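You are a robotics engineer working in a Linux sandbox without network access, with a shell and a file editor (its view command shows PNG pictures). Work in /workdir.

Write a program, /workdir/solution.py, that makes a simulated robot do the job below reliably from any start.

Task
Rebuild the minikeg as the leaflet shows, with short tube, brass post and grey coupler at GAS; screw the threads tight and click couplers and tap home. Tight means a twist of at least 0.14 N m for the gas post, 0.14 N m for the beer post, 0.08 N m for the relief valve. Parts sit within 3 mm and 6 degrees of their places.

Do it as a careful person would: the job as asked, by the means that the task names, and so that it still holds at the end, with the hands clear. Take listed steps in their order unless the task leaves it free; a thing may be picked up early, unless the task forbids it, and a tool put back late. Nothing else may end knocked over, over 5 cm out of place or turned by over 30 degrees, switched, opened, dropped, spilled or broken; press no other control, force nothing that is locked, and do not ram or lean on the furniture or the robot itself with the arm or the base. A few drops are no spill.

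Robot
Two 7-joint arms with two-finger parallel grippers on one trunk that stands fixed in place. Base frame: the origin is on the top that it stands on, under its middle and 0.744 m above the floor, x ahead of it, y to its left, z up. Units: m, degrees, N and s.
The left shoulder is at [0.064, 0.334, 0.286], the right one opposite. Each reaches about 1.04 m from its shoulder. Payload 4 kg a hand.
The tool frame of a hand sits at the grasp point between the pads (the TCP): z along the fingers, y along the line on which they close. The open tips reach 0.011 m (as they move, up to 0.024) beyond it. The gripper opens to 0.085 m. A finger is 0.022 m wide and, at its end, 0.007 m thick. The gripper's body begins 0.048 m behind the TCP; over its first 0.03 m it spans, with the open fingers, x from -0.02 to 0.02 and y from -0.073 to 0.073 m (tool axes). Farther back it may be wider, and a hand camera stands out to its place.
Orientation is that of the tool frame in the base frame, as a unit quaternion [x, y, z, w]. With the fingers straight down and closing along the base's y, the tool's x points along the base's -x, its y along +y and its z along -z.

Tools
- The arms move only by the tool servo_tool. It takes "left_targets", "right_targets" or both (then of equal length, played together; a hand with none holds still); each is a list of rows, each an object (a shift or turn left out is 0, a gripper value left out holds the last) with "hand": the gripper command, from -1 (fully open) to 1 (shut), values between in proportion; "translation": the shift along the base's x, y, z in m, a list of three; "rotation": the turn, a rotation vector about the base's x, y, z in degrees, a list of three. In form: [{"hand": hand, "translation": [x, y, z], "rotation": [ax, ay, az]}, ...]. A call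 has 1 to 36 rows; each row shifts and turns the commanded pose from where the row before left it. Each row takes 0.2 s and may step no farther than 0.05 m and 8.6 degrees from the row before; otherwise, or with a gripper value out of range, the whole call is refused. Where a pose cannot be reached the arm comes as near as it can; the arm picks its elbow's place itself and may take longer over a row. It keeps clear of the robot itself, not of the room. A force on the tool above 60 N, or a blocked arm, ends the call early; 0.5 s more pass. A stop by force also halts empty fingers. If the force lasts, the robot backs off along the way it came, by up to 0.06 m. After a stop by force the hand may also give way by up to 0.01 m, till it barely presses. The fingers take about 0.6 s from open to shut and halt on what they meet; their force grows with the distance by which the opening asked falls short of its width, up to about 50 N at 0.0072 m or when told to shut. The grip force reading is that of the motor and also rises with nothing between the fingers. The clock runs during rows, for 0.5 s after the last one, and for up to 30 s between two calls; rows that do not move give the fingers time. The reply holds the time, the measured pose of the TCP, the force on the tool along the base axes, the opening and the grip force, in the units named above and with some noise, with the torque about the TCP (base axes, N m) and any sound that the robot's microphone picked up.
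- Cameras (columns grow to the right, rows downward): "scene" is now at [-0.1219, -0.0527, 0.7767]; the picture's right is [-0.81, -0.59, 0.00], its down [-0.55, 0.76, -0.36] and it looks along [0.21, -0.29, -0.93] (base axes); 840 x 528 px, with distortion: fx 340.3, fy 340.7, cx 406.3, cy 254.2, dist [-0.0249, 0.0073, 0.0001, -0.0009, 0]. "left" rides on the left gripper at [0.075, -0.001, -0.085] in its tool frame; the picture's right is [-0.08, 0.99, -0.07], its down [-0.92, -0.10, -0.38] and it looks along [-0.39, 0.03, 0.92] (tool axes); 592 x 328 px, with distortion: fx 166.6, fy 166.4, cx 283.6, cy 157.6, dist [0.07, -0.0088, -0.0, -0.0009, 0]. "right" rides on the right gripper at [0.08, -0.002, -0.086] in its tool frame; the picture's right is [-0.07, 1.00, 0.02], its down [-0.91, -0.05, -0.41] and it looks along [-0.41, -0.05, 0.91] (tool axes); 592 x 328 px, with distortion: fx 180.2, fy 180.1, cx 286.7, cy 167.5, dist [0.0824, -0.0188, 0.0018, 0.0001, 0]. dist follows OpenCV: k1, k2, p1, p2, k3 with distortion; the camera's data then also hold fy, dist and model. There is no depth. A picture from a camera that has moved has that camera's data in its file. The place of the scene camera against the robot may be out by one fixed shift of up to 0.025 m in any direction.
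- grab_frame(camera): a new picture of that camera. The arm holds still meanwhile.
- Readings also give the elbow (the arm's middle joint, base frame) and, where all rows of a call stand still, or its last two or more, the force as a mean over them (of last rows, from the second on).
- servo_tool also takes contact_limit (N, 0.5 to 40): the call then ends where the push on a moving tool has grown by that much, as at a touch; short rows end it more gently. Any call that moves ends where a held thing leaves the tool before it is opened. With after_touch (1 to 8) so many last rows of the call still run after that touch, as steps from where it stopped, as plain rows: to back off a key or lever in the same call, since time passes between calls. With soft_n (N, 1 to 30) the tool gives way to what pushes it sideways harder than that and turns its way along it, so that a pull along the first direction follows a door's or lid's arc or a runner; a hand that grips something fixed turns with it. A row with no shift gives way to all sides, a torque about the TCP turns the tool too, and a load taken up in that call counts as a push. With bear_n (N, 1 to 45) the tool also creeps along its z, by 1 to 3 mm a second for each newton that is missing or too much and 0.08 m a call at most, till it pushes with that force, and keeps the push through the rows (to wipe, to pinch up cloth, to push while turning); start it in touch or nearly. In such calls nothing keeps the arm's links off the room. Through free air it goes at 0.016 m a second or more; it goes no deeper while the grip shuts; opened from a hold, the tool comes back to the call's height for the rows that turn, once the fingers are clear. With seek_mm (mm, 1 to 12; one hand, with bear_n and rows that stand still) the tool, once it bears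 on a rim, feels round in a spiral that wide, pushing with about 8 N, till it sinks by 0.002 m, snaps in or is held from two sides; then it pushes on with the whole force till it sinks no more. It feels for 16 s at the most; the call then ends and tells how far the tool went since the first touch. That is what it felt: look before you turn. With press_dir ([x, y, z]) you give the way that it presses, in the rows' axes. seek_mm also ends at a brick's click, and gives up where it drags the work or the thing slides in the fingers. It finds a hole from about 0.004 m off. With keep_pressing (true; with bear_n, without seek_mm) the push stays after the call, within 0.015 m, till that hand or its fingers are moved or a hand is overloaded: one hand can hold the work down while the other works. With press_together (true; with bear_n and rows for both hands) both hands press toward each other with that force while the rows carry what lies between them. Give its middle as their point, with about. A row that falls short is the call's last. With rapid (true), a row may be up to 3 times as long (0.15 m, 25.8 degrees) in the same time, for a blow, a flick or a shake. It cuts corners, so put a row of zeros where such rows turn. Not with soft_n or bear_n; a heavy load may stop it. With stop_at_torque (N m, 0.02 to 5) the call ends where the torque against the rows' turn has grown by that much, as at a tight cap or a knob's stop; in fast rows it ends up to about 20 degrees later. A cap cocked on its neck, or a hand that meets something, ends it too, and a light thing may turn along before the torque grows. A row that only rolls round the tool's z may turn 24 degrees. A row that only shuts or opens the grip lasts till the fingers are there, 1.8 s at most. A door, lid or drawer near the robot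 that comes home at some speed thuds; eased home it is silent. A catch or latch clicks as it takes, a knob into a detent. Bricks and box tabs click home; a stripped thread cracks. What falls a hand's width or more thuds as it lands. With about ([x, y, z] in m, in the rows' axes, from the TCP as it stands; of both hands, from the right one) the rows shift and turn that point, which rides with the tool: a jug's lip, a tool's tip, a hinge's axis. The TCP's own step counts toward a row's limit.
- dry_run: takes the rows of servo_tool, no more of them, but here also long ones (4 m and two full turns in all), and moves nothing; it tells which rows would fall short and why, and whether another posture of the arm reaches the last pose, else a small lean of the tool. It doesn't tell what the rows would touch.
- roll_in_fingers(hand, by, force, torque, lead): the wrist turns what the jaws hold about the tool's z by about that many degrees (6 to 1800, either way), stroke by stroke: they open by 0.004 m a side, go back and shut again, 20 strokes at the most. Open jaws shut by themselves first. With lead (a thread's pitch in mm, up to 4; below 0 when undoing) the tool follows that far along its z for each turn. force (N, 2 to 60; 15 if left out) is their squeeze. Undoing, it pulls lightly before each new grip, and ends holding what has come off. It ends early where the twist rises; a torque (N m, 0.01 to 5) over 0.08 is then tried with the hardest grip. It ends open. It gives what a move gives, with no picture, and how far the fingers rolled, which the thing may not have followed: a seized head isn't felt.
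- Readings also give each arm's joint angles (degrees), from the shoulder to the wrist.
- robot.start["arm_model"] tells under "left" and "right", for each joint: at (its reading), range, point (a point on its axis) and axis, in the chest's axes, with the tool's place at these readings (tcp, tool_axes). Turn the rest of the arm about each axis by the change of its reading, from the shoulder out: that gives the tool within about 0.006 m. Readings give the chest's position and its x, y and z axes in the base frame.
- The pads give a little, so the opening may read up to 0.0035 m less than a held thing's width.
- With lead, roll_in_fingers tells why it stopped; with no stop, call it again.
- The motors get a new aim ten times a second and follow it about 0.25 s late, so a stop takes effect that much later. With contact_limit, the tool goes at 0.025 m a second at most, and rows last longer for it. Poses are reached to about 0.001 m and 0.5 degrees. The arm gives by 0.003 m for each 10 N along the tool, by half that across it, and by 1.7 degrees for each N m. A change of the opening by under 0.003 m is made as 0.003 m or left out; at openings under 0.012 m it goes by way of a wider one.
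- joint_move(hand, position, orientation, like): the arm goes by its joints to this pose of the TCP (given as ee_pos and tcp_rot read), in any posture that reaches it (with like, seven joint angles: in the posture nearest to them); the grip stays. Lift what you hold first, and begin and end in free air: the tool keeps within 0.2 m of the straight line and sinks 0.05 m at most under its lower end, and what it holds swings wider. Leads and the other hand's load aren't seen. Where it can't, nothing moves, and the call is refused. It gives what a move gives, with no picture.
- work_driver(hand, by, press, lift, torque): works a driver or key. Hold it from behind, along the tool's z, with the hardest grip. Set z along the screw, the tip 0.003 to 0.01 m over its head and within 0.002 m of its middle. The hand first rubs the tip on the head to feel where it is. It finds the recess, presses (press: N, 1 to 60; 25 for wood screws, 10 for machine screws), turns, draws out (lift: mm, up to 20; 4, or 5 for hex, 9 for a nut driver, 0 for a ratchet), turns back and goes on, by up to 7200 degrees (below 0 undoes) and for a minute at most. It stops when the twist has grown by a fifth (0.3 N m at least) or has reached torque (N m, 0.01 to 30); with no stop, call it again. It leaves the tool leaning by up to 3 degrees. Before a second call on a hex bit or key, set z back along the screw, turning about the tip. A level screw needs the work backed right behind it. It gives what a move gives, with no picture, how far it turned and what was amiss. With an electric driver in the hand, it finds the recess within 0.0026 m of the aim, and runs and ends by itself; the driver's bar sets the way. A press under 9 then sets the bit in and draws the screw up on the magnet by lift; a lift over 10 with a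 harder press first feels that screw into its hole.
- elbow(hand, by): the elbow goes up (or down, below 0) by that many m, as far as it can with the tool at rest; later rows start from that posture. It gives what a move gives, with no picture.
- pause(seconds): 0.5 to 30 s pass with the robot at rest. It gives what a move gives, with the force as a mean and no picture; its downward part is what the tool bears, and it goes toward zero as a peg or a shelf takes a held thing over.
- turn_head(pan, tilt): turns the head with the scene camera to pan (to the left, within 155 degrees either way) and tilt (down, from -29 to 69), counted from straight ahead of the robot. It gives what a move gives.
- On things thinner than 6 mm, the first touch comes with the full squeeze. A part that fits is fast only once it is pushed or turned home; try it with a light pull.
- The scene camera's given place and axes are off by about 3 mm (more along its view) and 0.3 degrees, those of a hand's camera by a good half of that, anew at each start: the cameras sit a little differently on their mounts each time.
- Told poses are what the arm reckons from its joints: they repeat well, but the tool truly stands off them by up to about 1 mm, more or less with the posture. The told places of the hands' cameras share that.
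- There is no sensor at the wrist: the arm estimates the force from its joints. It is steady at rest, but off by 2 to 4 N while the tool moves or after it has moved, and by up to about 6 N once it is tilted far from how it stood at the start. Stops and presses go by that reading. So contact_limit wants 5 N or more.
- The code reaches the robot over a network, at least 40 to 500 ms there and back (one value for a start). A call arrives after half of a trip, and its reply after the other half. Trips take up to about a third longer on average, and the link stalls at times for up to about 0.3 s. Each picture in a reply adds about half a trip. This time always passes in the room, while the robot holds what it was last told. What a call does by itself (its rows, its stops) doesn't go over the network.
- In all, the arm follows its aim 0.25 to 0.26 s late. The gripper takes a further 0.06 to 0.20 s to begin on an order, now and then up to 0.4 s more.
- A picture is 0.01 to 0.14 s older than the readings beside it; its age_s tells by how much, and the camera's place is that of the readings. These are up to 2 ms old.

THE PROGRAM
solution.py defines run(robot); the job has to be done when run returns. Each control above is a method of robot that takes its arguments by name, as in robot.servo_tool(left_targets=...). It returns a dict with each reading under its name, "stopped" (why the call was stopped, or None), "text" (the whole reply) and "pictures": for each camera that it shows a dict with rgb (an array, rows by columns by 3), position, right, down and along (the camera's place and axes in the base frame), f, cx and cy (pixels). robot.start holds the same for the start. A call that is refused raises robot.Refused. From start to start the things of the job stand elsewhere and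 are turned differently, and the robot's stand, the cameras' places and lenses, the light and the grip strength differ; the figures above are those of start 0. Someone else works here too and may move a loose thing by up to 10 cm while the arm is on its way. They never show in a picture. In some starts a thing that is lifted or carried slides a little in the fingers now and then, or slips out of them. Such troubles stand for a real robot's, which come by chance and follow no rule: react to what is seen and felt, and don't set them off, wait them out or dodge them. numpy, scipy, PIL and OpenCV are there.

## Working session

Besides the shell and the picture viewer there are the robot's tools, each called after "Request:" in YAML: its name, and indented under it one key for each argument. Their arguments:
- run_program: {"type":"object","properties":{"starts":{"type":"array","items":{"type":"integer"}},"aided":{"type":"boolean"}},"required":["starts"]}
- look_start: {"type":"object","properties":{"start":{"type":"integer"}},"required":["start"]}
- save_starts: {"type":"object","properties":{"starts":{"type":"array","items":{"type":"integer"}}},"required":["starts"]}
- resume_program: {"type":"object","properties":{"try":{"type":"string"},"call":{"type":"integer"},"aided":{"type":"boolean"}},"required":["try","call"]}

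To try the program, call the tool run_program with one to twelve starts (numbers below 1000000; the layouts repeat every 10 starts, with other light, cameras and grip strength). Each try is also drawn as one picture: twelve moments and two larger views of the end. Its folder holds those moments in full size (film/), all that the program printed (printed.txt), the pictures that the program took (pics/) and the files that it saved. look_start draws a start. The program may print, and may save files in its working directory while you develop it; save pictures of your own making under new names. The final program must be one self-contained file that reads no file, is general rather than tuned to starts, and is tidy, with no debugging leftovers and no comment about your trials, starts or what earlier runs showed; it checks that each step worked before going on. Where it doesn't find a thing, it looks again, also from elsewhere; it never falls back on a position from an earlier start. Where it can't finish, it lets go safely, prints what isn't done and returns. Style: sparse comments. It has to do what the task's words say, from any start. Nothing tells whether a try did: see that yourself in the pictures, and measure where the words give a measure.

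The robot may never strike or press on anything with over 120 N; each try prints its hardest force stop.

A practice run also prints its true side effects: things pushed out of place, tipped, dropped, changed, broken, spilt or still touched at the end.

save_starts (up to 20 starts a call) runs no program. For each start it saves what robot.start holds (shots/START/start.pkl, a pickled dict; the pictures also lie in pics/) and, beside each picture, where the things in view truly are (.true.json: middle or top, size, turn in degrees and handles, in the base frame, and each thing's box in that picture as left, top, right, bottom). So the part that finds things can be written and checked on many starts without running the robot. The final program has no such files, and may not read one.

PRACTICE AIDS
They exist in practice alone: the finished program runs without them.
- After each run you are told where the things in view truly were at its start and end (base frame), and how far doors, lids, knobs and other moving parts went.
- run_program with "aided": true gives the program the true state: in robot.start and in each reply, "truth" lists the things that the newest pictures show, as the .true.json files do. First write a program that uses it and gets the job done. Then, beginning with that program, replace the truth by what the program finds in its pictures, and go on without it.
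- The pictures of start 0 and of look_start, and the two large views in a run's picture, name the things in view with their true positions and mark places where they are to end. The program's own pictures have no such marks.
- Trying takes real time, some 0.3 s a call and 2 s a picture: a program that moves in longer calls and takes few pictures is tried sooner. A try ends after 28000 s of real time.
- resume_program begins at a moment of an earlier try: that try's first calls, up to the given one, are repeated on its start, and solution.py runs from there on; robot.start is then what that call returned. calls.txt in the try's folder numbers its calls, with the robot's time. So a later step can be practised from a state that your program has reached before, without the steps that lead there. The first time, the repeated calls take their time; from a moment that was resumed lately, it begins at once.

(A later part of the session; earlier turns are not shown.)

```bash
cd /workdir && cat src/50_scene.py src/55_match.py src/56_room.py
```

```text
# ---------------------------------------------------------------- what is known of the room

@dataclass(eq=False)
class Part:
    """A part of the kit: its pose, how deep it stands in a hole, and how well the pictures bear it out."""
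    kind: str
    T: np.ndarray
    buried: float = 0.0
    share: float = 0.0
    evidence: float = 0.0
    yellow: float = 0.0

    @cached_property
    def solids(self):
        return SHAPES[self.kind] + [Solid([(-1, 17), (self.buried / MM, 17)], 'hole', weight=0)] * bool(self.buried)

    @property
    def middle(self):
        return apply(self.T, [0, 0, LENGTH[self.kind] / 2])

    @property
    def spine(self):
        return apply(self.T, np.outer(np.linspace(0.1, 0.9, 5), LENGTH[self.kind] * UP))

    @property
    def foot(self):
        """Height of the lowest point."""
        return min(apply(self.T, s.corners)[:, 2].min() for s in SHAPES[self.kind] if s.paint != 'hole')

    def obstacles(self, margin=0.0):
        found = []
        for solid in SHAPES[self.kind]:
            if solid.paint != 'hole':
                axis = solid.normals[-1]
                along = (solid.corners - solid.middle) @ axis
                radius = np.linalg.norm(solid.corners - solid.middle - along[:, None] * axis, axis=1).max()
                ends = [solid.middle + s * axis for s in (along.min() - margin, along.max() + margin)]
                found.append(rod(*apply(self.T, ends), radius + margin))
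        return found


@dataclass(frozen=True)
class Seat:
    """Where a part goes. The heights are those of its foot in the keg's frame (mm): clear of what it
    goes over, on the rim if it misses, resting loose in the seat, and home."""
    kind: str
    port: str
    clear: float
    rim: float
    rests: float
    home: float
    turn: float = 0.0

    def at(self, scene, height, turn=0.0):
        return scene.keg @ pose(PORTS[self.port] + height * MM * UP) @ spin('z', self.turn + turn)


STEPS = [Seat('relief valve', 'lid', 153.4, 153.4, 149.8, 144.5),
         Seat('short tube', 'GAS', 153.4, 153.4, 112, 112), Seat('long tube', 'BEER', 153.4, 153.4, 29, 29),
         Seat('poppet', 'GAS', 156.2, 156.2, 148.7, 148.7), Seat('poppet', 'BEER', 156.2, 156.2, 148.7, 148.7),
         Seat('gas post', 'GAS', 190, 153.4, 149, 143), Seat('beer post', 'BEER', 190, 153.4, 149, 143),
         Seat('gas coupler', 'GAS', 191, 191, 174.4, 173, 90), Seat('beer coupler', 'BEER', 191, 191, 174.4, 173),
         Seat('tap', 'BEER', 215, 215, 202, 200.6, -90)]
TWISTS = {'relief valve': 0.12, 'gas post': 0.2, 'beer post': 0.2}
PUSH_FITS = ('gas coupler', 'beer coupler', 'tap')


class Scene:
    """The furniture, the loose parts, and for each filled seat its part's pose in the keg's frame."""

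    def __init__(self):
        self.table_z = 0.0
        self.table = self.leaflet = self.keg = None
        self.blocks, self.loose, self.fitted, self.unknown = [], [], {}, []

    def inside_table(self, points):
        """How far the points lie inside the table's edges."""
        return (TABLE / 2 - np.abs(apply(inverse(self.table), points)[..., :2])).min(-1)

    def fill(self, seat, T):
        self.fitted[seat] = inverse(self.keg) @ T

    def empty_seats(self):
        return [seat for seat in STEPS if seat not in self.fitted]

    def below(self, seat):
        """The filled seats at a seat's port."""
        return [other for other in self.fitted if other.port == seat.port]

    def unsecured(self):
        """The seats whose parts merely rest there."""
        return [seat for seat in self.fitted if seat.home == seat.rests and seat == self.below(seat)[-1]]

    def fitted_parts(self, skip=()):
        return [Part(seat.kind, self.keg @ T) for seat, T in self.fitted.items() if seat not in skip]

    def keg_solids(self):
        return KEG + [solid.moved(T) for seat, T in self.fitted.items() for solid in SHAPES[seat.kind]]

    def furniture(self):
        found = list(self.blocks)
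        if self.leaflet is not None:
            found += [Obstacle(self.leaflet @ pose([-0.077, 0, 0.132]) @ spin('y', -30), np.array([0.01, 0.22, 0.162])),
                      Obstacle(self.leaflet @ pose([-0.15, 0, 0.1]), np.array([0.05, 0.222, 0.1]))]
        if self.keg is not None:
            found += [column(self.keg[:3, 3], KEG_RADIUS, 0.14), column(self.keg[:3, 3], 0.05, 0.15)]
        return found

    def obstacles(self, skip=()):
        found = self.furniture() + self.unknown
        if self.leaflet is not None:
            back = np.sign(self.table[:3, 0] @ -self.leaflet[:3, 0])
            found.append(Obstacle(self.table @ pose([back * (TABLE[0] / 2 + 0.48), 0, 0]), np.array([0.5, 2, 2])))
        return found + [o for part in self.loose + self.fitted_parts(skip) if part not in skip for o in part.obstacles(1.5 * MM)]

    def bodies(self):
        """The solids and poses of the table, the blocks and the keg."""
        slab = Obstacle(raised(self.table, -MM), np.array([*TABLE / 2, MM]))
        return [([box(-b.half / MM, b.half / MM)], b.T) for b in [slab] + self.blocks] + [(KEG, self.keg)]

    def ground(self, point):
        """The spot under a point on the table, on a block or on the keg."""
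        tops = [o.T[2, 3] + o.half[2] for o in self.blocks + [column(self.keg[:3, 3], 0.085, KEG_TOP)]
                if o.distance(np.array([*point[:2], o.T[2, 3]])) < 0]
        return np.array([*point[:2], max([self.table_z] + [top for top in tops if top < point[2]])])


SWEEP_RANGE = 0.38


def sight_angle(picture, tool):
    """Degrees between the tool's z and the middle of the free part of a hand camera's picture."""
    along = tool[:3, :3].T @ picture['along']
    upper_edge = np.degrees(np.arctan2(-along[0], along[2]) - np.arctan(picture['cy'] / picture['f']))
    return max((upper_edge + 33) / 2, 10)


class Eyes:
    """Takes pictures, and moves a hand to where its camera sees a point."""

    def __init__(self, link, arms, planner):
        self.link, self.arms, self.planner, self.scene = link, arms, planner, planner.scene
        start = link.robot.start['pictures']
        self.mount = {arm: apply(inverse(arm.tool), start[arm.name]['position']) for arm in arms}
        self.sight = {arm: sight_angle(start[arm.name], arm.tool) for arm in arms}
        self.frame = {arm: View(start[arm.name], arm.tool) for arm in arms}
        for arm in arms:
            self.frame[arm].mask(finger_boxes(arm.tool, arm.opening), 0)

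    def picture(self, camera):
        return self.link.call('grab_frame', camera=camera)['pictures'][camera]

    def from_head(self, pan):
        self.link.call('turn_head', pan=pan, tilt=66)
        view = View(self.picture('scene'))
        view.mask(MAST[:3] + [o for arm in self.arms for o in arm.limbs()], 0)
        return view

    def from_hand(self, arm, level):
        """A picture of things at that height."""
        view = View(self.picture(arm.name), arm.tool)
        view.T = arm.tool @ arm.camera_fix @ inverse(arm.tool) @ view.T
        robot = finger_boxes(arm.tool, arm.opening) + arm.limbs()[:2] + self.planner.other(arm).limbs() + MAST[:3]
        load = Part(arm.load.kind, arm.tool @ arm.load.T).obstacles(2 * MM) if arm.load else []
        view.mask(robot + load + self.scene.furniture(), level)
        view.arm = arm
        return view

    def park(self, arm):
        if np.linalg.norm(arm.tool[:3, 3] - arm.rest) > 0.02:
            ways = self.planner.approaches(arm, [from_above(arm.rest, a) for a in range(0, 360, 30)], arm.opening, 0, arm.load)
            if not any(self.planner.travel(arm, way.hover) for way in ways[:4]):
                raise Trouble(f'no way to rest the {arm.name} arm')

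    def go(self, ways):
        """Takes the first of the ways to whose hover a path leads."""
        for way in ways[:4]:
            self.park(self.planner.other(way.arm))
            with suppress(Refusal):
                if self.planner.travel(way.arm, way.hover):
                    return way
        raise Trouble('no clear path')

    def viewpoints(self, arm, point, distance, slant, unlike=()):
        """Ways to poses from which a hand camera sees a point, slant degrees off the vertical."""
        sight = spin('y', -self.sight[arm])[:3, 2]
        goals = []
        for direction in range(0, 360, 30):
            T = from_above([0, 0, 0], direction) @ spin('y', min(self.sight[arm] - slant, 0))
            eye = point - distance * T[:3, :3] @ sight
            blocked = any(o.hides(eye, point[None])[0] for o in self.scene.furniture() + MAST[:3] if o.distance(point) > 0.003)
            if not blocked and all(degrees_between(eye - point, view.eye - point) > 22 for view in unlike):
                goals.append(pose(eye - T[:3, :3] @ self.mount[arm]) @ T)
        return self.planner.approaches(arm, goals, arm.opening, 0, arm.load)

    def look(self, point, distance, slant, arms=None, unlike=()):
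        """A picture of a point from about that distance, unlike the views given."""
        point = np.asarray(point, float)
        for farther, angle in ((0, slant), (0.035, slant), (0.035, 15), (0.08, 25), (0.08, 40), (0.15, 25), (0.15, 45), (0.25, 45)):
            ways = [w for arm in arms or self.arms for w in self.viewpoints(arm, point, distance + farther, angle, unlike)]
            with suppress(Trouble):
                way = self.go(sorted(ways, key=lambda w: w.cost + 0.7 * flat_distance(w.arm.tool[:3, 3], point)))
                return self.from_hand(way.arm, point[2])
        raise Trouble('no viewpoint in reach')

    def sweep(self, centre, radius, views=(), least=5):
        """Pictures that, with those given, show the table round a place twice over."""
        scene, views = self.scene, list(views)
        fixtures = scene.furniture() + MAST[:3] + [column(arm.base, 0.05, 0.33) for arm in self.arms]
        points = disc(radius, 0.03) + [*centre[:2], scene.table_z + 0.01]
        points = points[(scene.inside_table(points) > 0.01) & np.all([o.distance(points) > 0.012 for o in fixtures], 0)]
        stations = [from_above(spot + [*centre[:2], scene.table_z + 0.19], a) for spot in disc(radius + 0.1, 0.1) for a in range(0, 360, 60)]
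        options = []
        for arm in self.arms:
            for way in self.planner.approaches(arm, stations, arm.opening, 0, arm.load):
                seen = self.frame[arm].shows(apply(self.frame[arm].tool @ inverse(way.goal), points), SWEEP_RANGE)
                for fixture in fixtures:
                    seen[seen] = ~fixture.hides(apply(way.goal, self.mount[arm]), points[seen])
                options.append((way, seen))
        times = sum((view.shows(points, SWEEP_RANGE) for view in views), np.zeros(len(points)))
        while True:
            wanted = np.maximum(2 - times, 0) ** 2
            options = [(way, seen) for way, seen in options if wanted @ seen >= least]
            if not options:
                return views
            options.sort(key=lambda option: wanted @ option[1] / (1.5 + option[0].cost + self.effort(option[0])))
            way, seen = options.pop()
            try:
                self.go([way])
                views.append(self.from_hand(way.arm, scene.table_z))
                times += np.maximum(views[-1].shows(points, SWEEP_RANGE), 0.5 * seen)
            except Trouble:
                options = [option for option in options if option[0].arm is not way.arm or np.abs(option[0].hover - way.hover)[:4].max() > 0.5]

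    def handiest(self, goals, opening, lift):
        """The ways of both arms to some tool poses, the handiest first."""
        ways = [way for arm in self.arms for way in self.planner.approaches(arm, goals, opening, lift)]
        return sorted(ways, key=lambda way: way.cost + self.effort(way) + degrees_between(way.goal[:3, 2], -UP) / 15)

    def effort(self, way):
        """Roughly, the radians that the arms have to turn for a way."""
        other = self.planner.other(way.arm)
        return np.abs(way.hover - way.arm.joints).max() + 3 * np.linalg.norm(other.tool[:3, 3] - other.rest)


# ---------------------------------------------------------------- telling parts from pictures

# For each paint, a mix of the logarithms of red, green and blue, and how much it at least exceeds that of the surroundings.
PAINTS = {'red': ([1, -1, 0], 0.4), 'blue': ([-1, 0, 1], 0.4), 'brass': ([0, 1, -1], 0.22), 'steel': ([0, -1, 1], -0.22),
          'black': ([-1 / 3] * 3, 0.3), 'grey': ([1 / 3] * 3, -0.3)}
SURE, FOUND, GONE = 0.5, 0.34, 0.22


def tint(views, part, paint):
    """Logarithm of the colour of the part's solids of that paint, against that of the surroundings."""
    points = part.middle + disc(0.06, 0.01)
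    around = np.vstack([sample(view.rgb, view.project(points[view.shows(points)])) for view in views] + [[110, 110, 110]])
    return np.log((colour(views, part.solids, part.T, paint) + 5) / (np.median(around, axis=0) + 5))


def paint_margin(views, part, paint):
    """By how much the part's solids of that paint look the part; below zero if they do not."""
    mix, least = PAINTS[paint]
    return tint(views, part, paint) @ mix - least


def polish(views, part, shift=2 * MM, rise=0.5 * MM):
    """The part with its pose fitted to the edges, and with the evidence for it."""
    about = pose(part.middle)
    start = inverse(about) @ part.T

    def place(x):
        return about @ pose(x[:3]) @ spin('z', x[3]) @ start
    T = place(refine([(view, part.solids, place) for view in views], [shift, shift, rise, 6], (3, 2, 1.5, 1.2)))
    share, length = support(views, part.solids, T)
    paints = {solid.paint for solid in part.solids} & set(PAINTS)
    off_colour = sum(np.clip(0.075 - paint_margin(views, replace(part, T=T), paint) / 2, 0, 0.15) for paint in paints)
    yellow = tint(views, replace(part, T=T), part.solids[0].paint) @ PAINTS['brass'][0]
    return replace(part, T=T, share=share - off_colour / 2, evidence=length * (share - off_colour - 0.25), yellow=yellow)


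def stances(kinds, spot, depth=0.0):
    """The ways in which parts can rest on a spot, or stand in a hole that deep; each with the turn after which it looks the same."""
    if depth:
        sinks = {kind: min(SINKS[kind], depth) for kind in kinds if kind in SINKS}
        return [(Part(kind, pose(spot - sink * UP), sink), 360 * (kind == 'tap')) for kind, sink in sinks.items()]
    return [(Part(kind, pose(spot) @ resting(kind, tilt, roll)), period) for kind in kinds for tilt, roll, period in RESTS[kind]]


def turned_tries(views, part, yaws, shifts):
    """The part at each of these turns with its best shift, the highest vote first."""
    about = pose(part.middle)
    tries = [best_shift(views, part.solids, about @ spin('z', yaw) @ inverse(about) @ part.T, shifts) for yaw in yaws]
    return [(vote, replace(part, T=T)) for vote, T in sorted(tries, key=lambda t: -t[0])]


def recognise(views, options, radius):
    """The likeliest poses, within a radius, of parts in the stances given."""
    pixel = 1 / max(view.scale(options[0][0].middle) for view in views)
    guesses = []
    for part, period in options:
        step = np.clip(np.degrees(8 * pixel / LENGTH[part.kind]), 4, 12)
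        tries = turned_tries(views, part, np.arange(0, max(period, 1), step), disc(radius, 1.8 * pixel))
        unlike = [t for t in tries if np.linalg.norm(turn_between(t[1].T, tries[0][1].T)) > 0.6]
        for _, rough in tries[:2] + unlike[:1]:
            guesses += turned_tries(views, rough, step * np.linspace(-0.5, 0.5, 5 if period else 1), disc(3 * pixel, 0.7 * pixel))[:1]
    guesses.sort(key=lambda guess: -guess[0])
    return sorted((polish(views, part) for _, part in guesses[:10]), key=lambda part: -part.evidence)


def in_doubt(guesses):
    """Whether another kind of part, or one that points another way, explains the pictures almost as well."""
    best = guesses[0]
    return any(other.evidence > 0.8 * best.evidence and (other.kind != best.kind or degrees_between(other.T[:3, 2], best.T[:3, 2]) > 30)
               for other in guesses)


# ---------------------------------------------------------------- finding the big things

def level_grid(centre, half, step):
    """Level grid of points round a centre; its first index runs along x."""
    xs, ys = (np.arange(-h, h, step) for h in half)
    return np.stack(np.meshgrid(xs, ys, [0.0], indexing='ij'), -1)[:, :, 0] + centre


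def shifted(image, cells):
    """The image as it reads so many cells farther along both axes."""
    return cv2.warpAffine(image, np.float32([[1, 0, -cells[1]], [0, 1, -cells[0]]]), image.shape[::-1], flags=cv2.INTER_NEAREST)


def peaks(score, apart, count):
    """Indices of the highest local maxima."""
    tops = np.argwhere((score == cv2.dilate(score, np.ones((2 * apart + 1,) * 2))) & (score > 0))
    return [tuple(top) for top in tops[np.argsort(-score[tuple(tops.T)])[:count]]]


def best_poses(grid, yaws, score_at, apart, count):
    """The poses on a grid with the highest scores, where score_at(yaw) scores the whole grid."""
    best, best_yaw = np.full(grid.shape[:2], -np.inf, np.float32), np.zeros(grid.shape[:2])
    for yaw in yaws:
        score = score_at(yaw)
        best_yaw[score > best] = yaw
        best = np.maximum(best, score)
    return [(best[i], pose(grid[i]) @ spin('z', best_yaw[i])) for i in peaks(best, apart, count)]


def line_maps(views, grid, within=np.inf):
    """For each of BINS directions, the evidence that a level edge runs that way through each point of the grid."""
    total, count = np.zeros((BINS,) + grid.shape[:2], np.float32), np.zeros(grid.shape[:2], np.float32)
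    for view in views:
        seen = view.shows(grid, within)
        uv = view.project(grid[seen])
        along_x, along_y = (view.project(grid[seen] + 1e-4 * axis) - uv for axis in np.eye(3)[:2])
        for plane, angle in zip(total, np.arange(BINS) * np.pi / BINS):
            plane[seen] += view.votes(uv, (np.cos(angle) * along_x + np.sin(angle) * along_y)[:, ::-1] * [1, -1])
        count += seen
    return total / (count + 0.5)


def line_score(maps, step, lines, yaw):
    """Evidence, in metres of edge, for level lines given by their ends, turned by yaw and put at each grid point."""
    total = np.zeros(maps.shape[1:], np.float32)
    for ends in lines:
        a, b = np.array(ends) @ spin('z', yaw)[:2, :2].T
        length = np.linalg.norm(b - a)
        shares = (np.arange(int(20 * np.sqrt(length))) + 0.5) / int(20 * np.sqrt(length))
        plane = maps[int(round(heading(b - a) * BINS / 180)) % BINS]
        for share in shares:
            total += shifted(plane, (a + share * (b - a)) / step) * np.float32(length / len(shares))
    return total


def rectangle(size):
    corners = np.array([[1, 1], [-1, 1], [-1, -1], [1, -1]]) * size[:2] / 2
    return list(zip(corners, np.roll(corners, 1, 0)))


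def fit_level(views, solids, T, spread, reaches=(4, 3, 2, 1.5, 1.2)):
    """Pose of an upright body fitted to the edges; spread is that of its x, y, z and turn."""
    def place(x):
        return pose(x[:3]) @ T @ spin('z', x[3])
    return place(refine([(view, solids, place) for view in views], spread, reaches))


def likeliest(views, options, *fitting):
    """Options (solids, pose), fitted and sorted by their evidence; each comes with its share of outline on edges."""
    rated = []
    for solids, T in options:
        T = fit_level(views, solids, T, *fitting)
        share, length = support(views, solids, T)
        rated.append((np.sqrt(length) * (share - 0.2), share, solids, T))
    return [option[1:] for option in sorted(rated, key=lambda option: -option[0])]


def find_keg(view, solids, near, half, height_spread):
    """The keg within half (x, y) of a place: the share of its outline that lies on edges, and its pose."""
    step = 0.003
    grid = level_grid(near + KEG_TOP * UP, half, step)
    maps = line_maps([view], grid)
    angles = np.arange(2 * BINS) * np.pi / BINS
    rims = [sum(shifted(maps[i % BINS], radius / step * np.array([np.sin(a), -np.cos(a)])) for i, a in enumerate(angles))
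            for radius in np.arange(0.078, 0.0901, 0.002)]
    bodies = [(KEG_BODY, pose(grid[i] - KEG_TOP * UP)) for i in peaks(np.max(rims, axis=0), 2, 6)]
    options = []
    for _, _, T in likeliest([view], bodies, [0.01, 0.01, height_spread, 0.01], (6, 4, 3, 2, 1.5))[:3]:
        turned = [best_shift([view], solids[len(KEG_BODY):], T @ spin('z', yaw), disc(0.005, 0.0015)) for yaw in range(0, 360, 4)]
        T = max(turned, key=lambda option: option[0])[1]
        options += [(solids, T), (solids, T @ spin('z', 180))]

    def gas_is_redder(T):
        red, blue = (np.log(colour([view], solids, T, paint) + 10) for paint in ('red', 'blue'))
        return np.tanh(10 * (red - blue) @ [1, 0, -1])
    found = [(share, T) for share, _, T in likeliest([view], options, [0.005, 0.005, height_spread, 2])]
    return max(found, key=lambda option: option[0] + 0.05 * gas_is_redder(option[1]), default=(0, None))


def find_table(views, scene, standing):
    """The table that has the keg about halfway along it and carries these spots too."""
    step = 0.004
    grid = level_grid([0.2, 0, scene.table_z], (0.9, 1.2), step)
    bounds = [(spot, TABLE / 2 + 0.02) for spot in standing] + [(scene.keg[:3, 3], [TABLE[0] / 2 - KEG_RADIUS, 0.15])]
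    maps = np.array([cv2.dilate(plane, np.ones((3, 3))) for plane in line_maps(views, grid)])

    def score_at(yaw):
        carried = [np.abs((spot - grid)[..., :2] @ spin('z', yaw)[:2, :2]) < half for spot, half in bounds]
        return line_score(maps, step, rectangle(TABLE), yaw) * np.all(carried, axis=(0, 3))
    solids = [box([*-TABLE * 500, -0.1], [*TABLE * 500, 0])]
    options = [(solids, T) for _, T in best_poses(grid, np.arange(-15, 15.1, 0.5), score_at, 4, 8)]
    return likeliest(views, options, [0.005, 0.005, 0.0001, 0.5])[0][2]


def find_leaflet(views, scene):
    step = 0.004
    grid = level_grid(scene.table[:3, 3], (0.5, 0.8), step)
    back, _, height = apply(spin('y', -30), [0, 0, 0.305])
    foot, top = line_maps(views, grid), line_maps(views, grid + height * UP)
    plate, on_table = np.array([0.193, 0.42]), scene.inside_table(grid) > 0.15

    def score_at(yaw):
        ridge = line_score(top, step, [[(back, -0.21), (back, 0.21)]], yaw)
        return (line_score(foot, step, np.array(rectangle(plate)) - [plate[0] / 2, 0], yaw) + cv2.dilate(ridge, np.ones((3, 3)))) * on_table
    yaws = [heading(scene.table[:3, 0]) + side + turn for side in (0, 180) for turn in np.arange(-10, 10.1, 1)]
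    options = []
    for _, T in best_poses(grid, yaws, score_at, 2, 12):
        slid = [T @ pose([0, y, 0]) for y in np.arange(-0.06, 0.061, 0.004)]
        options.append((LEAFLET, max(slid, key=lambda T: best_shift(views, LEAFLET, T, disc(0.005, 0.004))[0])))
    return likeliest(views, options, [0.005, 0.005, 0.0001, 1])[0][::2]


def find_blocks(views, scene):
    """The blocks in which parts may stand."""
    step = 0.0025
    grid = level_grid(scene.table[:3, 3], (0.45, 0.75), step)
    on_table = scene.inside_table(grid) > 0.03
    maps = {height: line_maps(views, grid + height * UP, 0.45) for height in set(BLOCKS[:, 2])}
    options = []
    for size in BLOCKS:
        solids = [box([*-size[:2] * 500, 0], [*size[:2] * 500, size[2] * 1000])]
        poses = best_poses(grid, range(0, 180, 2), lambda yaw: line_score(maps[size[2]], step, rectangle(size), yaw) * on_table, 4, 5)
        options += [(solids, T) for _, T in poses]
    blocks = []
    for share, solids, T in likeliest(views, options, [0.004, 0.004, 0.0005, 1.5]):
        half = np.ptp(solids[0].corners, axis=0) / 2
        spine = apply(T, np.linspace([-0.09, 0, 0.01], [0.09, 0, 0.01], 7))
        if share > 0.3 and all(block.distance(spine).min() > half[1] for block in blocks):
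            blocks.append(Obstacle(raised(T, half[2]), half))
    return blocks[:2]


def busy_spots(views, scene, fixtures):
    """Places on the table, off the fixtures, where edges of all directions crowd in every view; the busiest first."""
    step = 0.003
    grid = level_grid([*scene.table[:2, 3], scene.table_z + 0.015], (0.8, 0.8), step)
    total, count = np.zeros((2,) + grid.shape[:2], np.float32)
    clear = (scene.inside_table(grid) > 0.008) & np.all([o.distance(grid) > 0.008 for o in fixtures], 0)
    for view in views:
        seen = clear.copy()
        seen[clear] = view.shows(grid[clear], 0.42)
        if seen.any():
            strength = view.tensor[..., :1] + view.tensor[..., 2:]
            width = 0.008 * view.focal[0] / (view.eye[2] - scene.table_z)
            xx, xy, yy = sample(blur(view.tensor / (strength + 150), width), view.project(grid[seen])).T
            corners = (xx + yy) / 2 - 0.8 * np.hypot((xx - yy) / 2, xy) + 0.004
            total[seen] += np.log(np.maximum(corners / np.median(corners), 1))
            count += seen
    score = blur(total / (count + 1), 0.008 / step)
    return [(score[i], grid[i] - 0.015 * UP) for i in peaks(score, 5, 40) if score[i] > 0.3]
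```

```bash
cd /workdir && cat src/60_survey.py
```

```text
# ---------------------------------------------------------------- looking round

BUSY = 1.15


@dataclass(eq=False)
class Site:
    """Where a part may be: within a radius of a spot, in a hole that deep, or in a seat; and how likely that is."""
    spot: np.ndarray
    radius: float
    promise: float
    depth: float = 0.0
    seat: Seat = None

    @property
    def wide(self):
        return self.radius > 0.1

    def obstacle(self, kinds):
        if self.wide:
            return column(self.spot, self.radius, 0.05)
        height = max(LENGTH[part.kind] - part.buried for part, _ in stances([*kinds, 'poppet'], self.spot, self.depth))
        return column(self.spot, max(self.radius, 0.045), height)


class Survey:
    """Finds the keg, the furniture and the parts, and finds them again when they have moved."""

    def __init__(self, eyes):
        self.eyes, self.arms, self.planner, self.scene = eyes, eyes.arms, eyes.planner, eyes.scene
        self.leads, self.barren, self.sweeps_left = [], [], 2

    def room(self):
        eyes, scene = self.eyes, self.scene
        behind = Obstacle(pose([-0.7, 0, 0]), np.array([0.5, 2, 2]))
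        scene.unknown = [behind, column([0, 0, 0], 2, 0.26)]
        for arm in self.arms:
            eyes.park(arm)
        overviews = [eyes.from_head(pan) for pan in (-50, 50, 0)]
        sightings = [find_keg(view, KEG, np.array([0.3, 0, 0]), (0.5, 0.9), 0.015) for view in overviews]
        share, rough = max(sightings, key=lambda sighting: sighting[0])
        for spot in np.array([[0.3, -0.3, 0], [0.3, 0, 0], [0.3, 0.3, 0], [0.3, -0.6, 0], [0.3, 0.6, 0]]):
            if share < 0.42:
                share, rough = find_keg(eyes.look(spot + KEG_TOP * UP, 0.3, 15), KEG, spot, (0.35, 0.35), 0.01)
        if share < 0.42:
            raise Impasse('the keg is not in sight')
        scene.keg = raised(rough, -rough[2, 3])
        scene.unknown = [behind] + [Obstacle(pose(scene.keg[:3, 3]) @ spin('z', turn) @ pose([1.2, 0, 0]), np.array([1, 2, 0.28]))
                                    for turn in range(0, 360, 90)]
        views = self.calibrate()
        for view, (share, T) in zip(overviews, sightings):
            view.T = pose((scene.keg - (T if share > 0.42 else rough))[:3, 3]) @ view.T
        for view in views + overviews:
            view.mask(scene.furniture(), scene.table_z)
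        for _ in range(4):
            scene.table = find_table(views + overviews, scene, [arm.base for arm in self.arms])
            share, leaflet = find_leaflet(views + overviews, scene)
            if share > 0.45:
                break
            views.append(eyes.look(scene.keg[:3, 3], 0.45, 25, unlike=views[-2:]))
        else:
            raise Impasse('the leaflet is not in sight')
        scene.leaflet = leaflet
        scene.unknown = [column([0, 0, scene.table_z], 2, 0.135)]
        views = eyes.sweep(scene.keg[:3, 3], 0.53, views, 12)
        scene.blocks = find_blocks(views, scene)
        self.leads = self.holes() + self.busy_sites(views, Site(scene.keg[:3, 3], 0.51, 0))
        self.search()

    def calibrate(self):
        """Fits the keg's pose and the true places of the hands' cameras to views from all round and to a touch."""
        scene, views, poses = self.scene, [], []
        for arm in self.arms:
            taken = []
            for slant in (15, 15, 35, 35):
                try:
                    taken.append(self.eyes.look(scene.keg[:3, 3] + 0.16 * UP, 0.18, slant, [arm], taken))
                except Trouble:
                    continue
                share, T = find_keg(taken[-1], KEG, scene.keg[:3, 3], (0.16, 0.16), 0.01)
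                if share > 0.4:
                    views.append(taken[-1])
                    poses.append(T)
        if len(views) < 3:
            raise Trouble('the hands do not see the keg')
        scene.keg = min(poses, key=lambda T: sum(np.abs(T - other).sum() for other in poses)).copy()
        scene.keg[:3, 3] = np.median([T[:3, 3] for T in poses], axis=0)

        def keg(x):
            return pose(x[:3]) @ scene.keg @ spin('z', x[3])

        def fix(x, arm):
            return pose(*x[4:].reshape(2, 2, 3)[self.arms.index(arm)])

        def adjust(height_spread):
            sights = [(v, KEG_PORTS, lambda x, v=v: v.tool @ inverse(v.tool @ fix(x, v.arm)) @ keg(x)) for v in views]
            return refine(sights, [0.005, 0.005, height_spread, 1] + [0.003] * 12, (6, 5, 4, 3, 2, 1.5, 1.2, 1.2))
        scene.keg = keg(adjust(0.01))
        felt = self.touch([apply(scene.keg, PORTS[name] + BOSS_TOP * MM * UP) for name in ('GAS', 'BEER')])
        if np.isinf(felt):
            raise Trouble('the keg is not where it was seen')
        scene.keg[2, 3] = felt - BOSS_TOP * MM
        x = adjust(0.1 * MM)
        scene.keg, scene.table_z = keg(x), keg(x)[2, 3]
        for view in views:
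            view.arm.camera_fix = fix(x, view.arm)
            view.T = view.tool @ view.arm.camera_fix @ inverse(view.tool) @ view.T
        return views

    def touch(self, tops):
        """Height felt with shut fingers about one of some points; minus infinity if nothing is there."""
        goals = [from_above(top + (tip_reach(0) + 7 * MM) * UP, a) for top in tops for a in range(0, 360, 30)]
        way = self.eyes.go(self.eyes.handiest(goals, WIDE, 0.025))
        arm = way.arm
        arm.set_opening(0)
        height = arm.tool[2, 3] - tip_reach(0) if arm.feel(way.goal) and arm.lower(15 * MM) else -np.inf
        arm.rise(0.035)
        arm.set_opening(WIDE)
        return height

    def needed(self):
        """The kinds of parts that must be lying about."""
        accounted = [*self.scene.fitted] + [arm.load for arm in self.arms if arm.load]
        return Counter(seat.kind for seat in STEPS) - Counter(thing.kind for thing in accounted)

    def missing(self):
        return list((self.needed() - Counter(part.kind for part in self.scene.loose)).elements())

    def note(self, part):
        """Adds a loose part; of too many alike, the least certain is dropped. Of two posts, the yellower is the brass one."""
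        loose = self.scene.loose
        loose.append(part)
        kinds = POSTS if part.kind in POSTS else [part.kind]
        alike = sorted((other for other in loose if other.kind in kinds), key=lambda other: (other.share < SURE, -other.evidence))
        if len(alike) > sum(self.needed()[kind] for kind in kinds):
            loose.remove(alike.pop())
        if len(alike) == len(kinds) == 2:
            for other, kind in zip(sorted(alike, key=lambda other: -other.yellow), POSTS):
                loose[loose.index(other)] = replace(other, kind=kind)

    def holes(self):
        return [Site(apply(block.T, [x, 0, block.half[2]]), 0.005, 2 if block.half[2] > 0.015 else 0.2, 2 * block.half[2] - 4 * MM)
                for block in self.scene.blocks if block.half[1] > block.half[2] for x in (-0.062, 0, 0.062)]

    def busy_sites(self, views, area):
        """The spots in an area that look as if a part lay there, and a few that might."""
        scene = self.scene
        known = [o for part in scene.loose if part.share > SURE for o in part.obstacles(5 * MM)]
        for view in views:
            view.mask(scene.furniture() + known, scene.table_z)
        spots = busy_spots(views, scene, scene.blocks + [arm.plate for arm in self.arms] + known)
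        sites = [Site(spot, 0.028, min(score, BUSY)) for score, spot in spots if flat_distance(spot, area.spot) < area.radius + 0.04
                 and not (area.promise and any(np.linalg.norm(spot - other) < 0.02 for other in self.barren))]
        return sites[:min(sum(site.promise == BUSY for site in sites), len(self.missing())) + 3]

    def lose(self, spot):
        """Notes that a part has gone astray near a spot: on the table, on a block or the keg, in a hole or in its seat."""
        scene = self.scene
        perches = self.holes() + [Site(apply(block.T, block.half * UP), 0.095, 0) for block in scene.blocks]
        perches += [Site(seat.at(scene, seat.rests)[:3, 3], 0.004, 0, seat=seat) for seat in scene.empty_seats()[:1]]
        for site in perches + [Site(apply(scene.keg, KEG_TOP * UP), 0.085, 0)]:
            apart = max(flat_distance(site.spot, spot) - site.radius, site.radius / 10)
            if apart < 0.03 + site.radius:
                self.leads.append(replace(site, promise=BUSY - 0.002 - apart))
        spot = np.array([*spot[:2], scene.table_z])
        self.leads += [Site(spot, 0.16, BUSY - 0.02), Site(spot, 0.32, 0.9)]

    def search(self):
        """Follows the leads, the likeliest first and the whole table last, till all parts are accounted for."""
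        scene = self.scene
        site = Site(scene.table[:3, 3], 0.8, 0)
        self.leads += [site] * (self.sweeps_left > 0)
        sought = self.missing()
        try:
            while self.leads:
                unsure = [part.kind for part in scene.loose if part.share < SURE and part.kind in sought]
                site = max(self.leads, key=lambda lead: lead.promise - 0.01 * flat_distance(lead.spot, site.spot))
                if not (kinds := self.missing() + unsure * int(site.promise > 0.95)):
                    break
                scene.unknown = [lead.obstacle(kinds) for lead in self.leads if lead.promise or len(self.leads) == 1]
                self.leads.remove(site)
                with suppress(Trouble):
                    self.follow(site, kinds)
        finally:
            self.leads, self.barren, scene.unknown = [], [], []

    def follow(self, site, kinds):
        scene = self.scene
        if site.wide:
            views = self.eyes.sweep(site.spot, site.radius, least=5 if site.promise else 10)
            self.sweeps_left -= not site.promise
            self.review(views)
            self.leads += self.busy_sites(views, site)
        elif site.seat and site.seat.home == site.seat.rests:
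            scene.unknown = []
            if site.seat.kind in self.missing() and self.feels_seated(site.seat):
                scene.fill(site.seat, site.seat.at(scene, site.seat.home))
        elif site.radius > 0.05 or all(o.distance(site.spot + 0.012 * UP) > 0.01 for part in scene.loose for o in part.obstacles()):
            if part := self.examine(site, kinds + [part.kind for part in scene.loose if not part.buried and site.promise == BUSY]):
                return self.note(part)
            self.barren.append(site.spot)
            if site.promise > BUSY and not site.depth:
                self.lose(site.spot)
            elif site.promise == BUSY:
                self.leads.append(Site(site.spot, 0.16, BUSY - 0.02))

    def examine(self, site, kinds):
        """The part, of one of these kinds, that close-ups show at a site."""
        scene = self.scene
        options, views = stances(sorted(set(kinds)), site.spot, site.depth), []
        aim = site.spot + (0.03 if site.depth else 0.015) * UP
        known = [o for part in scene.loose + scene.fitted_parts() * (not site.seat) for o in part.obstacles(2 * MM)]
        solid = known + scene.furniture() * int(site.spot[2] < scene.table_z + MM)

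        def possible(part):
            borne = site.depth or site.seat or abs(scene.ground(part.middle)[2] - site.spot[2]) < 3 * MM
            return borne and all(o.distance(part.spine).min() > 0 for o in solid)
        for slant in (15, 35, 35, 15) if options else ():
            views.append(self.eyes.look(aim, max(0.145, 2 * site.radius), slant, unlike=views))
            views[-1].mask(known, site.spot[2])
            for body in scene.bodies():
                views[-1].erase(*body)
            if len(views) > 1:
                guesses = list(filter(possible, recognise(views, options, site.radius)))
                share = guesses and min(guesses[0].share, support(views[-1:], guesses[0].solids, guesses[0].T)[0] + 0.1)
                if not share or share < GONE:
                    break
                if share > FOUND and guesses[0].evidence > 35 and (len(views) == 4 or share > SURE and not in_doubt(guesses)):
                    return guesses[0]
        return None

    def review(self, views):
        """Forgets the loose parts that the views show to be gone."""
        for part in list(self.scene.loose):
            near = [view for view in views if view.shows(part.middle[None], 0.25)[0]]
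            if near:
                T = best_shift(near, part.solids, part.T, disc(3 * MM, MM))[1]
                share, length = support(near, part.solids, T)
                if share < GONE and length > 60:
                    self.doubt(part)

    def doubt(self, part):
        """Has a part looked for afresh, beginning where it was thought to be."""
        if part in self.scene.loose:
            self.scene.loose.remove(part)
        hole = [site for site in self.holes() if flat_distance(site.spot, part.middle) < 0.01]
        self.leads.append(replace(hole[0], promise=2) if hole else Site(self.scene.ground(part.middle), 0.02, 2))

    def confirm(self, arm, part):
        """Corrects a loose part's pose by a picture from the hand that is about to take it."""
        view = self.eyes.from_hand(arm, part.middle[2])
        self.review([view])
        if part not in self.scene.loose:
            raise Trouble(f'the {part.kind} is no longer where it was')
        part.T = polish([view], replace(part, T=best_shift([view], part.solids, part.T, disc(3 * MM, 0.6 * MM))[1]), MM, 0.1 * MM).T

    def sight_keg(self, view):
        """Corrects the keg's pose by a picture; tells whether it still stands about there."""
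        scene, solids = self.scene, self.scene.keg_solids()
        rough = best_shift([view], solids, scene.keg, disc(5 * MM, MM))[1]
        T = fit_level([view], solids, rough, [2 * MM, 2 * MM, 0.01 * MM, 0.5], (3, 2, 1.5, 1.2))
        if support([view], solids, T)[0] < 0.38:
            return False
        scene.keg = T
        return True

    def follow_keg(self):
        """Finds the keg again after it has been moved."""
        scene, views = self.scene, []
        for _ in range(3):
            views.append(self.eyes.look(scene.keg[:3, 3] + 0.16 * UP, 0.25, 25, unlike=views))
            share, T = find_keg(views[-1], scene.keg_solids(), scene.keg[:3, 3], (0.16, 0.16), 0.01 * MM)
            if share > 0.38:
                scene.keg = T
                return
        raise Trouble('the keg is not in sight')

    def look_at_keg(self, point, unlike):
        view = self.eyes.look(point, 0.17, 30, unlike=unlike)
        if not self.sight_keg(view):
            self.follow_keg()
        return view

    def shows_seated(self, view, seat):
        """Whether a picture shows a poppet's stem at its seat, or a tube's flange over the dark hole of its boss."""
        if seat.kind == 'poppet':
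            stem = SHAPES['poppet'][1:2]
            vote, T = best_shift([view], stem, seat.at(self.scene, seat.home), disc(1.6 * MM, 0.5 * MM))
            return view.shows(apply(T, stem[0].corners)).mean() > 0.45 and vote > 0.17 * support([view], stem, T)[1]
        mouth = disc(8 * MM, 0.7 * MM)
        points, radii = apply(seat.at(self.scene, BOSS_TOP), mouth), np.linalg.norm(mouth, axis=1)
        light = sample(view.rgb, view.project(points)).mean(1)
        return view.shows(points).all() and np.percentile(light[radii < 4.5 * MM], 75) > 0.7 * np.median(light[radii > 6 * MM])

    def feels_seated(self, seat):
        top = apply(seat.at(self.scene, seat.home), LENGTH[seat.kind] * UP)
        return abs(self.touch([top]) - top[2] - MM) < 2.5 * MM

    def is_seated(self, seat, views):
        """Whether an unsecured part is in its seat: by these pictures, else by closer ones, else by touch."""
        if any(self.shows_seated(view, seat) for view in views):
            return True
        closer = []
        for _ in range(2):
            closer.append(self.look_at_keg(seat.at(self.scene, 170)[:3, 3], closer))
            if self.shows_seated(closer[-1], seat):
                return True
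        return self.feels_seated(seat)

    def audit(self, views=()):
        for seat in self.scene.unsecured():
            if not self.is_seated(seat, views):
                print(f'The {seat.kind} is missing from the {seat.port} port')
                del self.scene.fitted[seat]
                self.lose(seat.at(self.scene, 0)[:3, 3])

    def spout_error(self, seat):
        """Degrees by which a fitted part is turned from its place."""
        views = []
        for _ in range(2):
            views.append(self.look_at_keg(seat.at(self.scene, seat.home + 30)[:3, 3], views))
        part = turned_tries(views, Part(seat.kind, seat.at(self.scene, seat.home)), range(0, 360, 4), disc(2 * MM, 0.7 * MM))[0][1]
        return heading((inverse(seat.at(self.scene, 0)) @ part.T)[:3, 0])

    def sag(self, arm):
        """How much farther out along its axis than thought the hand's camera shows what the hand holds."""
        view, T = View(self.eyes.picture(arm.name)), arm.tool @ inverse(arm.camera_fix) @ arm.load.T
        half, tip = arm.opening / 2 / MM, tip_reach(arm.opening) / MM
        pads = [box([-11, y - 4, tip - 45], [11, y + 4, tip], place=inverse(arm.load.T), weight=0) for y in (-half - 4, half + 4)]
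        solids = SHAPES[arm.load.kind] + pads
        rough = best_shift([view], solids, T, np.outer(np.arange(-4, 12, 0.4) * MM, -T[:3, 2]))[1]
        fine = refine([(view, solids, lambda x: rough @ pose(x * UP))], [MM], (2, 1.5, 1.2))[0]
        return -(inverse(T) @ rough)[2, 3] - fine
```

```bash
cd /workdir && cat src/70_handling.py
```

```text
# ---------------------------------------------------------------- taking hold of parts

# Where a part is gripped: height along its axis, width there, and how far the fingertips may reach past that point (mm).
STANDING_GRIP = {'relief valve': (18, 20, 6), 'short tube': (43.3, 16, 4), 'long tube': (126.3, 16, 4), 'poppet': (31, 5.8, 8),
                 'gas post': (15, 26, 9), 'beer post': (15, 26, 9), 'gas coupler': (24, 28.8, 10), 'beer coupler': (24, 28.8, 10),
                 'tap': (28, 19.8, 8)}
LYING_GRIP = {'relief valve': (18, 20, 7), 'short tube': (27, 8.6, 5), 'long tube': (105, 8.6, 5), 'poppet': (21, 12, 4),
              'gas post': (16, 30, 7), 'beer post': (16, 30, 7), 'gas coupler': (14, 33, 6), 'beer coupler': (25, 28.8, 8),
              'tap': (56, 13, 5)}
SLIM, SPOUTED = ('short tube', 'long tube', 'poppet', 'tap'), ('gas coupler', 'tap')
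PAD_HALF, SLACK, HOVER = 11 * MM, 14 * MM, 0.07


@dataclass
class Grip:
    """A way to hold a part: the part's pose in the tool's frame, its width between the pads, and the opening to come in with."""
    kind: str
    T: np.ndarray
    width: float
    opening: float
    cost: float

    @property
    def slant(self):
        """Degrees between the hand and the part's axis; zero from straight above its top."""
        return degrees_between(self.T[:3, 2], -UP)

    def free_length(self):
        """How far the part's foot stands out below the fingertips."""
        return apply(inverse(self.T), [[x, 0, tip_reach(self.width)] for x in (-PAD_HALF, PAD_HALF)])[:, 2].min()

    def can_stand(self):
        """Whether the hand can stand the part on the table."""
        balls = hand_balls(self.opening)
        return self.kind not in ('long tube', 'tap') and (apply(inverse(self.T), balls[:, :3])[:, 2] - balls[:, 3]).min() > 2 * MM


def make_grips(part, options, slack):
    """Grips from a band on the part, the direction of the hand's x, its lean and its cant, leaving out those too near the table."""
    found, floor = [], part.foot + part.buried
    for height, width, past, direction, lean, cant, cost in options:
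        tool = from_above(apply(part.T, [0, 0, height * MM]), direction) @ spin('x', cant) @ spin('y', lean)
        dip = np.abs(tool[2, :2]) @ [PAD_HALF, (width * MM + slack) / 2 + 7 * MM]
        past = min(past * MM, (tool[2, 3] - floor - 1.5 * MM - dip) / -tool[2, 2])
        if past > 1.4 * MM:
            held = inverse(tool @ pose([0, 0, past - tip_reach(width * MM)])) @ part.T
            found.append(Grip(part.kind, held, width * MM, width * MM + slack, cost + np.clip(1 - past / (4 * MM), 0, 1)))
    return found


def grips(part, slack, cants=(0,)):
    """The ways to grip a resting part across its axis."""
    kind, axis = part.kind, part.T[:3, 2]
    if abs(axis[2]) < 0.7:
        leans = (0, 10, -10, 20, -20, 30, -30, 40, -40)
        return make_grips(part, [(*LYING_GRIP[kind], heading(axis) + turn, lean, cant, abs(cant) / 20)
                                 for turn in (0, 180) for lean in leans for cant in cants], slack)
    (height, width, past), leans = STANDING_GRIP[kind], (0, 15, -15, 30, -30, 45, 60)
    if axis[2] < 0:
        height, width, past, leans = min(height, LENGTH[kind] / MM - 15), 8.6 if 'tube' in kind else width, 2, (60, 70)
    turns = (0, 180) if kind in SPOUTED else range(30, 390, 60 if kind in POSTS else 30)
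    return make_grips(part, [(height, width, past + 5 * ('tube' in kind and not lean), heading(part.T[:3, 0]) + turn, lean, 0, abs(lean) / 40)
                             for turn in turns for lean in leans], slack)


def awkward_grips(part):
    """Grips for a part that lies hemmed in: with the hand canted, or from end to end."""
    if abs(part.T[2, 2]) > 0.7:
        return []
    length = LENGTH[part.kind] / MM
    ends = [(length / 2, length, 7, heading(part.T[:3, 2]) + turn, lean, 0, 3) for turn in (90, 270) for lean in range(-40, 41, 10)]
    return grips(part, SLACK / 2, (10, -10, 20, -20)) + make_grips(part, ends * (part.kind not in SLIM), SLACK / 2)


def laid_down(grip):
    """The part's orientation once the hand has tipped it on to its side."""
    axis = grip.T[:3, 2]
    lean = (np.degrees(np.arctan2(axis[2], axis[0])) + 90) % 180 - 90
    return from_above([0, 0, 0], 0) @ spin('y', lean) @ grip.T


@dataclass
class Move:
    """A way to pick a part up, and the poses in which it may be set down; none if it goes to the keg."""
    way: Approach
    grip: Grip
    places: list = None


class Tactics:
    """Chooses the arm, the grip and, where needed, a place on the table to change the grip."""

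    def __init__(self, planner):
        self.planner, self.arms, self.scene = planner, planner.arms, planner.scene

    def pickups(self, part, options):
        moves = []
        for opening in {grip.opening for grip in options}:
            alike = [grip for grip in options if grip.opening == opening]
            for arm in self.arms:
                ways = self.planner.approaches(arm, [part.T @ inverse(g.T) for g in alike], opening, HOVER, skip=[part])
                moves += [Move(way, alike[way.index]) for way in ways]
        return sorted(moves, key=lambda move: move.way.cost + move.grip.cost)

    def setdowns(self, arm, grip, places, skip=()):
        return self.planner.approaches(arm, [T @ inverse(grip.T) for T in places], grip.opening, HOVER, grip, skip)

    def stroke(self, arm, posture, opening, seat):
        """Degrees, in whole flats of a hexagon, by which the hand is free to roll clockwise from a posture."""
        postures = posture + np.outer(np.radians(np.arange(0, 131, 10)), np.eye(7)[6]) * np.sign(arm.axes[6] @ arm.tool_axes[:, 2])
        gaps = np.minimum(*self.planner.clearance(arm, postures, opening, None, self.scene.below(seat)))
        free = (gaps > 0) & (np.abs(postures[:, 6]) < arm.high[6] - 0.1)
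        return max(np.cumprod(free).sum() - 2, 0) // 6 * 60

    def fittings(self, arm, grip, seat, part=None):
        """Ways to bring a held part to its seat."""
        if grip.slant > (95 if grip.kind in SLIM else 1) or abs(grip.T[1, 2]) > 0.3:
            return []
        lowest = max(seat.home, seat.rim + 1.5 - grip.free_length() / MM) if grip.kind in SLIM else seat.home
        turns = [0] if grip.kind in SPOUTED and grip.slant < 1 else range(0, 360, 15)
        goals = [seat.at(self.scene, lowest, turn) @ inverse(grip.T) for turn in turns]
        ways, skip = [], self.scene.below(seat) + [part]
        for headroom in (30, 12):
            ways = ways or self.planner.approaches(arm, goals, grip.opening, (seat.clear + headroom - lowest) * MM, grip, skip)
        if grip.kind in TWISTS:
            strokes = [self.stroke(arm, way.posture, grip.opening, seat) for way in ways]
            ways = [replace(way, cost=way.cost + 240 / stroke) for way, stroke in zip(ways, strokes) if stroke]
        return sorted(ways, key=lambda way: way.cost)

    def spots(self, part, count=8):
        """Clear places on the table, the roomiest first."""
        points = apply(self.scene.table, disc(0.7, 0.025))
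        points = points[(self.scene.inside_table(points) > 0.08) & (points[:, 0] > 0.1)]
        points[:, 2] = self.scene.table_z
        things = self.scene.obstacles([part]) + MAST + [column(arm.base, 0.2, 0.3) for arm in self.arms]
        room = np.min([o.distance(points + 0.02 * UP) for o in things] + [self.scene.inside_table(points) - 0.03], axis=0)
        reach = np.array([flat_distance(points, arm.base) for arm in self.arms])
        worth = np.minimum(room, 0.1) - 0.15 * np.abs(reach - 0.45).mean(0) - 0.03 * flat_distance(points, part.middle)
        roomy = room > LENGTH[part.kind] / 2 + 0.02
        chosen = []
        for point in points[roomy][np.argsort(-worth[roomy])]:
            if len(chosen) < count and all(flat_distance(point, other) > 0.09 for other in chosen):
                chosen.append(point)
        return chosen

    def choose(self, part, seat):
        """The best next move for a part that has a clear path onward; awkward grips come last."""
        for options in (grips(part, SLACK), grips(part, SLACK / 2), awkward_grips(part)):
            moves = self.pickups(part, options)
            for scheme in (self.to_seat, self.to_stand, self.to_lie) if moves else ():
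                for move, onward in islice(scheme(part, moves, seat), 6):
                    if any(len(self.planner.route(way.arm, move.way.hover, way.hover, move.grip.width, move.grip)) for way in onward[:3]):
                        return move
        return None

    def shove(self, part):
        """A way to set shut fingers behind a part that lies hemmed in on the table, and the shift that pushes it into the open."""
        scene, balls = self.scene, part_balls(part.kind)
        centres, radii, shifts = apply(part.T, balls[:, :3]), balls[:, 3], disc(0.16, 0.012)
        track = centres + np.linspace(0, 1, 9)[:, None, None, None] * shifts[:, None]
        things = scene.obstacles([part]) + MAST + [arm.plate for arm in self.arms]
        room = (np.min([o.distance(track) for o in things] + [scene.inside_table(track)], 0) - radii).min(-1)
        ease = np.min([room[-1]] + [flat_distance(part.middle + shifts, arm.base) - 0.14 for arm in self.arms], 0).clip(None, 0.06)
        gain = ease - ease[len(shifts) // 2] - 0.1 * np.linalg.norm(shifts, axis=1)
        gain *= (room.min(0) > min(room[0, 0], 4 * MM) - 2 * MM) & (part.foot < scene.table_z + 0.01)
        for shift in shifts[np.argsort(-gain)[:min((gain > 0).sum(), 60):3]]:
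            behind = ((part.middle - centres) @ unit(shift) + radii).max() + 0.018
            start = scene.ground(part.middle) - behind * unit(shift)
            goals = [from_above(start + (3 * MM + PAD_HALF * np.sin(np.radians(lean))) * UP, a) @ spin('y', lean) @ pose(-tip_reach(0) * UP)
                     for a in range(0, 360, 30) for lean in (0, 20, 40)]
            for way in sorted((w for arm in self.arms for w in self.planner.approaches(arm, goals, 0, HOVER)), key=lambda w: w.cost):
                steps = np.array([pose(share * shift) @ way.goal for share in np.linspace(0, 1, 7)])
                postures, valid = way.arm.solve(steps, [way.posture] * len(steps))
                if valid.all() and np.min(self.planner.clearance(way.arm, postures, 0, None, [part])) > 0:
                    return way, shift
        raise Trouble('no way to pick it up')

    def to_seat(self, part, moves, seat):
        """Moves that take the part straight to its seat, each with its ways there."""
        def cost(move):
            return move.way.cost + move.grip.cost + (9 + move.grip.slant / 20) * (move.grip.slant > 1)
        found = []
        for move in sorted(moves, key=cost):
            if sum(other.way.arm is move.way.arm for other, _ in found) < 3 and (ways := self.fittings(move.way.arm, move.grip, seat, part)):
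                found.append((move, ways))
        return sorted(found, key=lambda option: cost(option[0]) + option[1][0].cost)

    def reachable(self, part, places, takers):
        """Those of the places from which one of the arms can take the part with its grip."""
        good = {way.index for arm, grip in takers for way in self.setdowns(arm, grip, places, [part])}
        return [places[i] for i in sorted(good)]

    def to_stand(self, part, moves, seat):
        """Moves that stand the part where a hand can take it straight to its seat."""
        moves = [move for move in moves if move.grip.can_stand()]
        upright = [grip for grip in grips(Part(part.kind, np.eye(4)), SLACK) if grip.slant < 1]
        takers = [(arm, grip) for arm in self.arms for grip in upright[::len(upright) // 2] if moves and self.fittings(arm, grip, seat)]
        places = self.reachable(part, [pose(spot) @ spin('z', turn) for spot in self.spots(part) for turn in range(0, 360, 30)], takers)
        for move in moves:
            if ways := self.setdowns(move.way.arm, move.grip, places, [part]):
                yield replace(move, places=places), ways

    def to_lie(self, part, moves, seat):
        """Moves that lay the part where a hand can take it with a better grip."""
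        spots = self.spots(part)
        for move in moves[:12]:
            lying = Part(part.kind, part.T if abs(part.T[2, 2]) < 0.7 else laid_down(move.grip))
            lying = Part(part.kind, pose([*-lying.middle[:2], -lying.foot]) @ lying.T)
            places = [pose(spot) @ spin('z', turn) @ lying.T for spot in spots for turn in range(0, 360, 30)]
            places = [places[way.index] for way in self.setdowns(move.way.arm, move.grip, places, [part])]
            takers = [(arm, grip) for arm in self.arms for grip in grips(lying, SLACK)
                      if places and (grip.can_stand() or self.fittings(arm, grip, seat))]
            if places := self.reachable(part, places, takers):
                yield replace(move, places=places), self.setdowns(move.way.arm, move.grip, places, [part])
```

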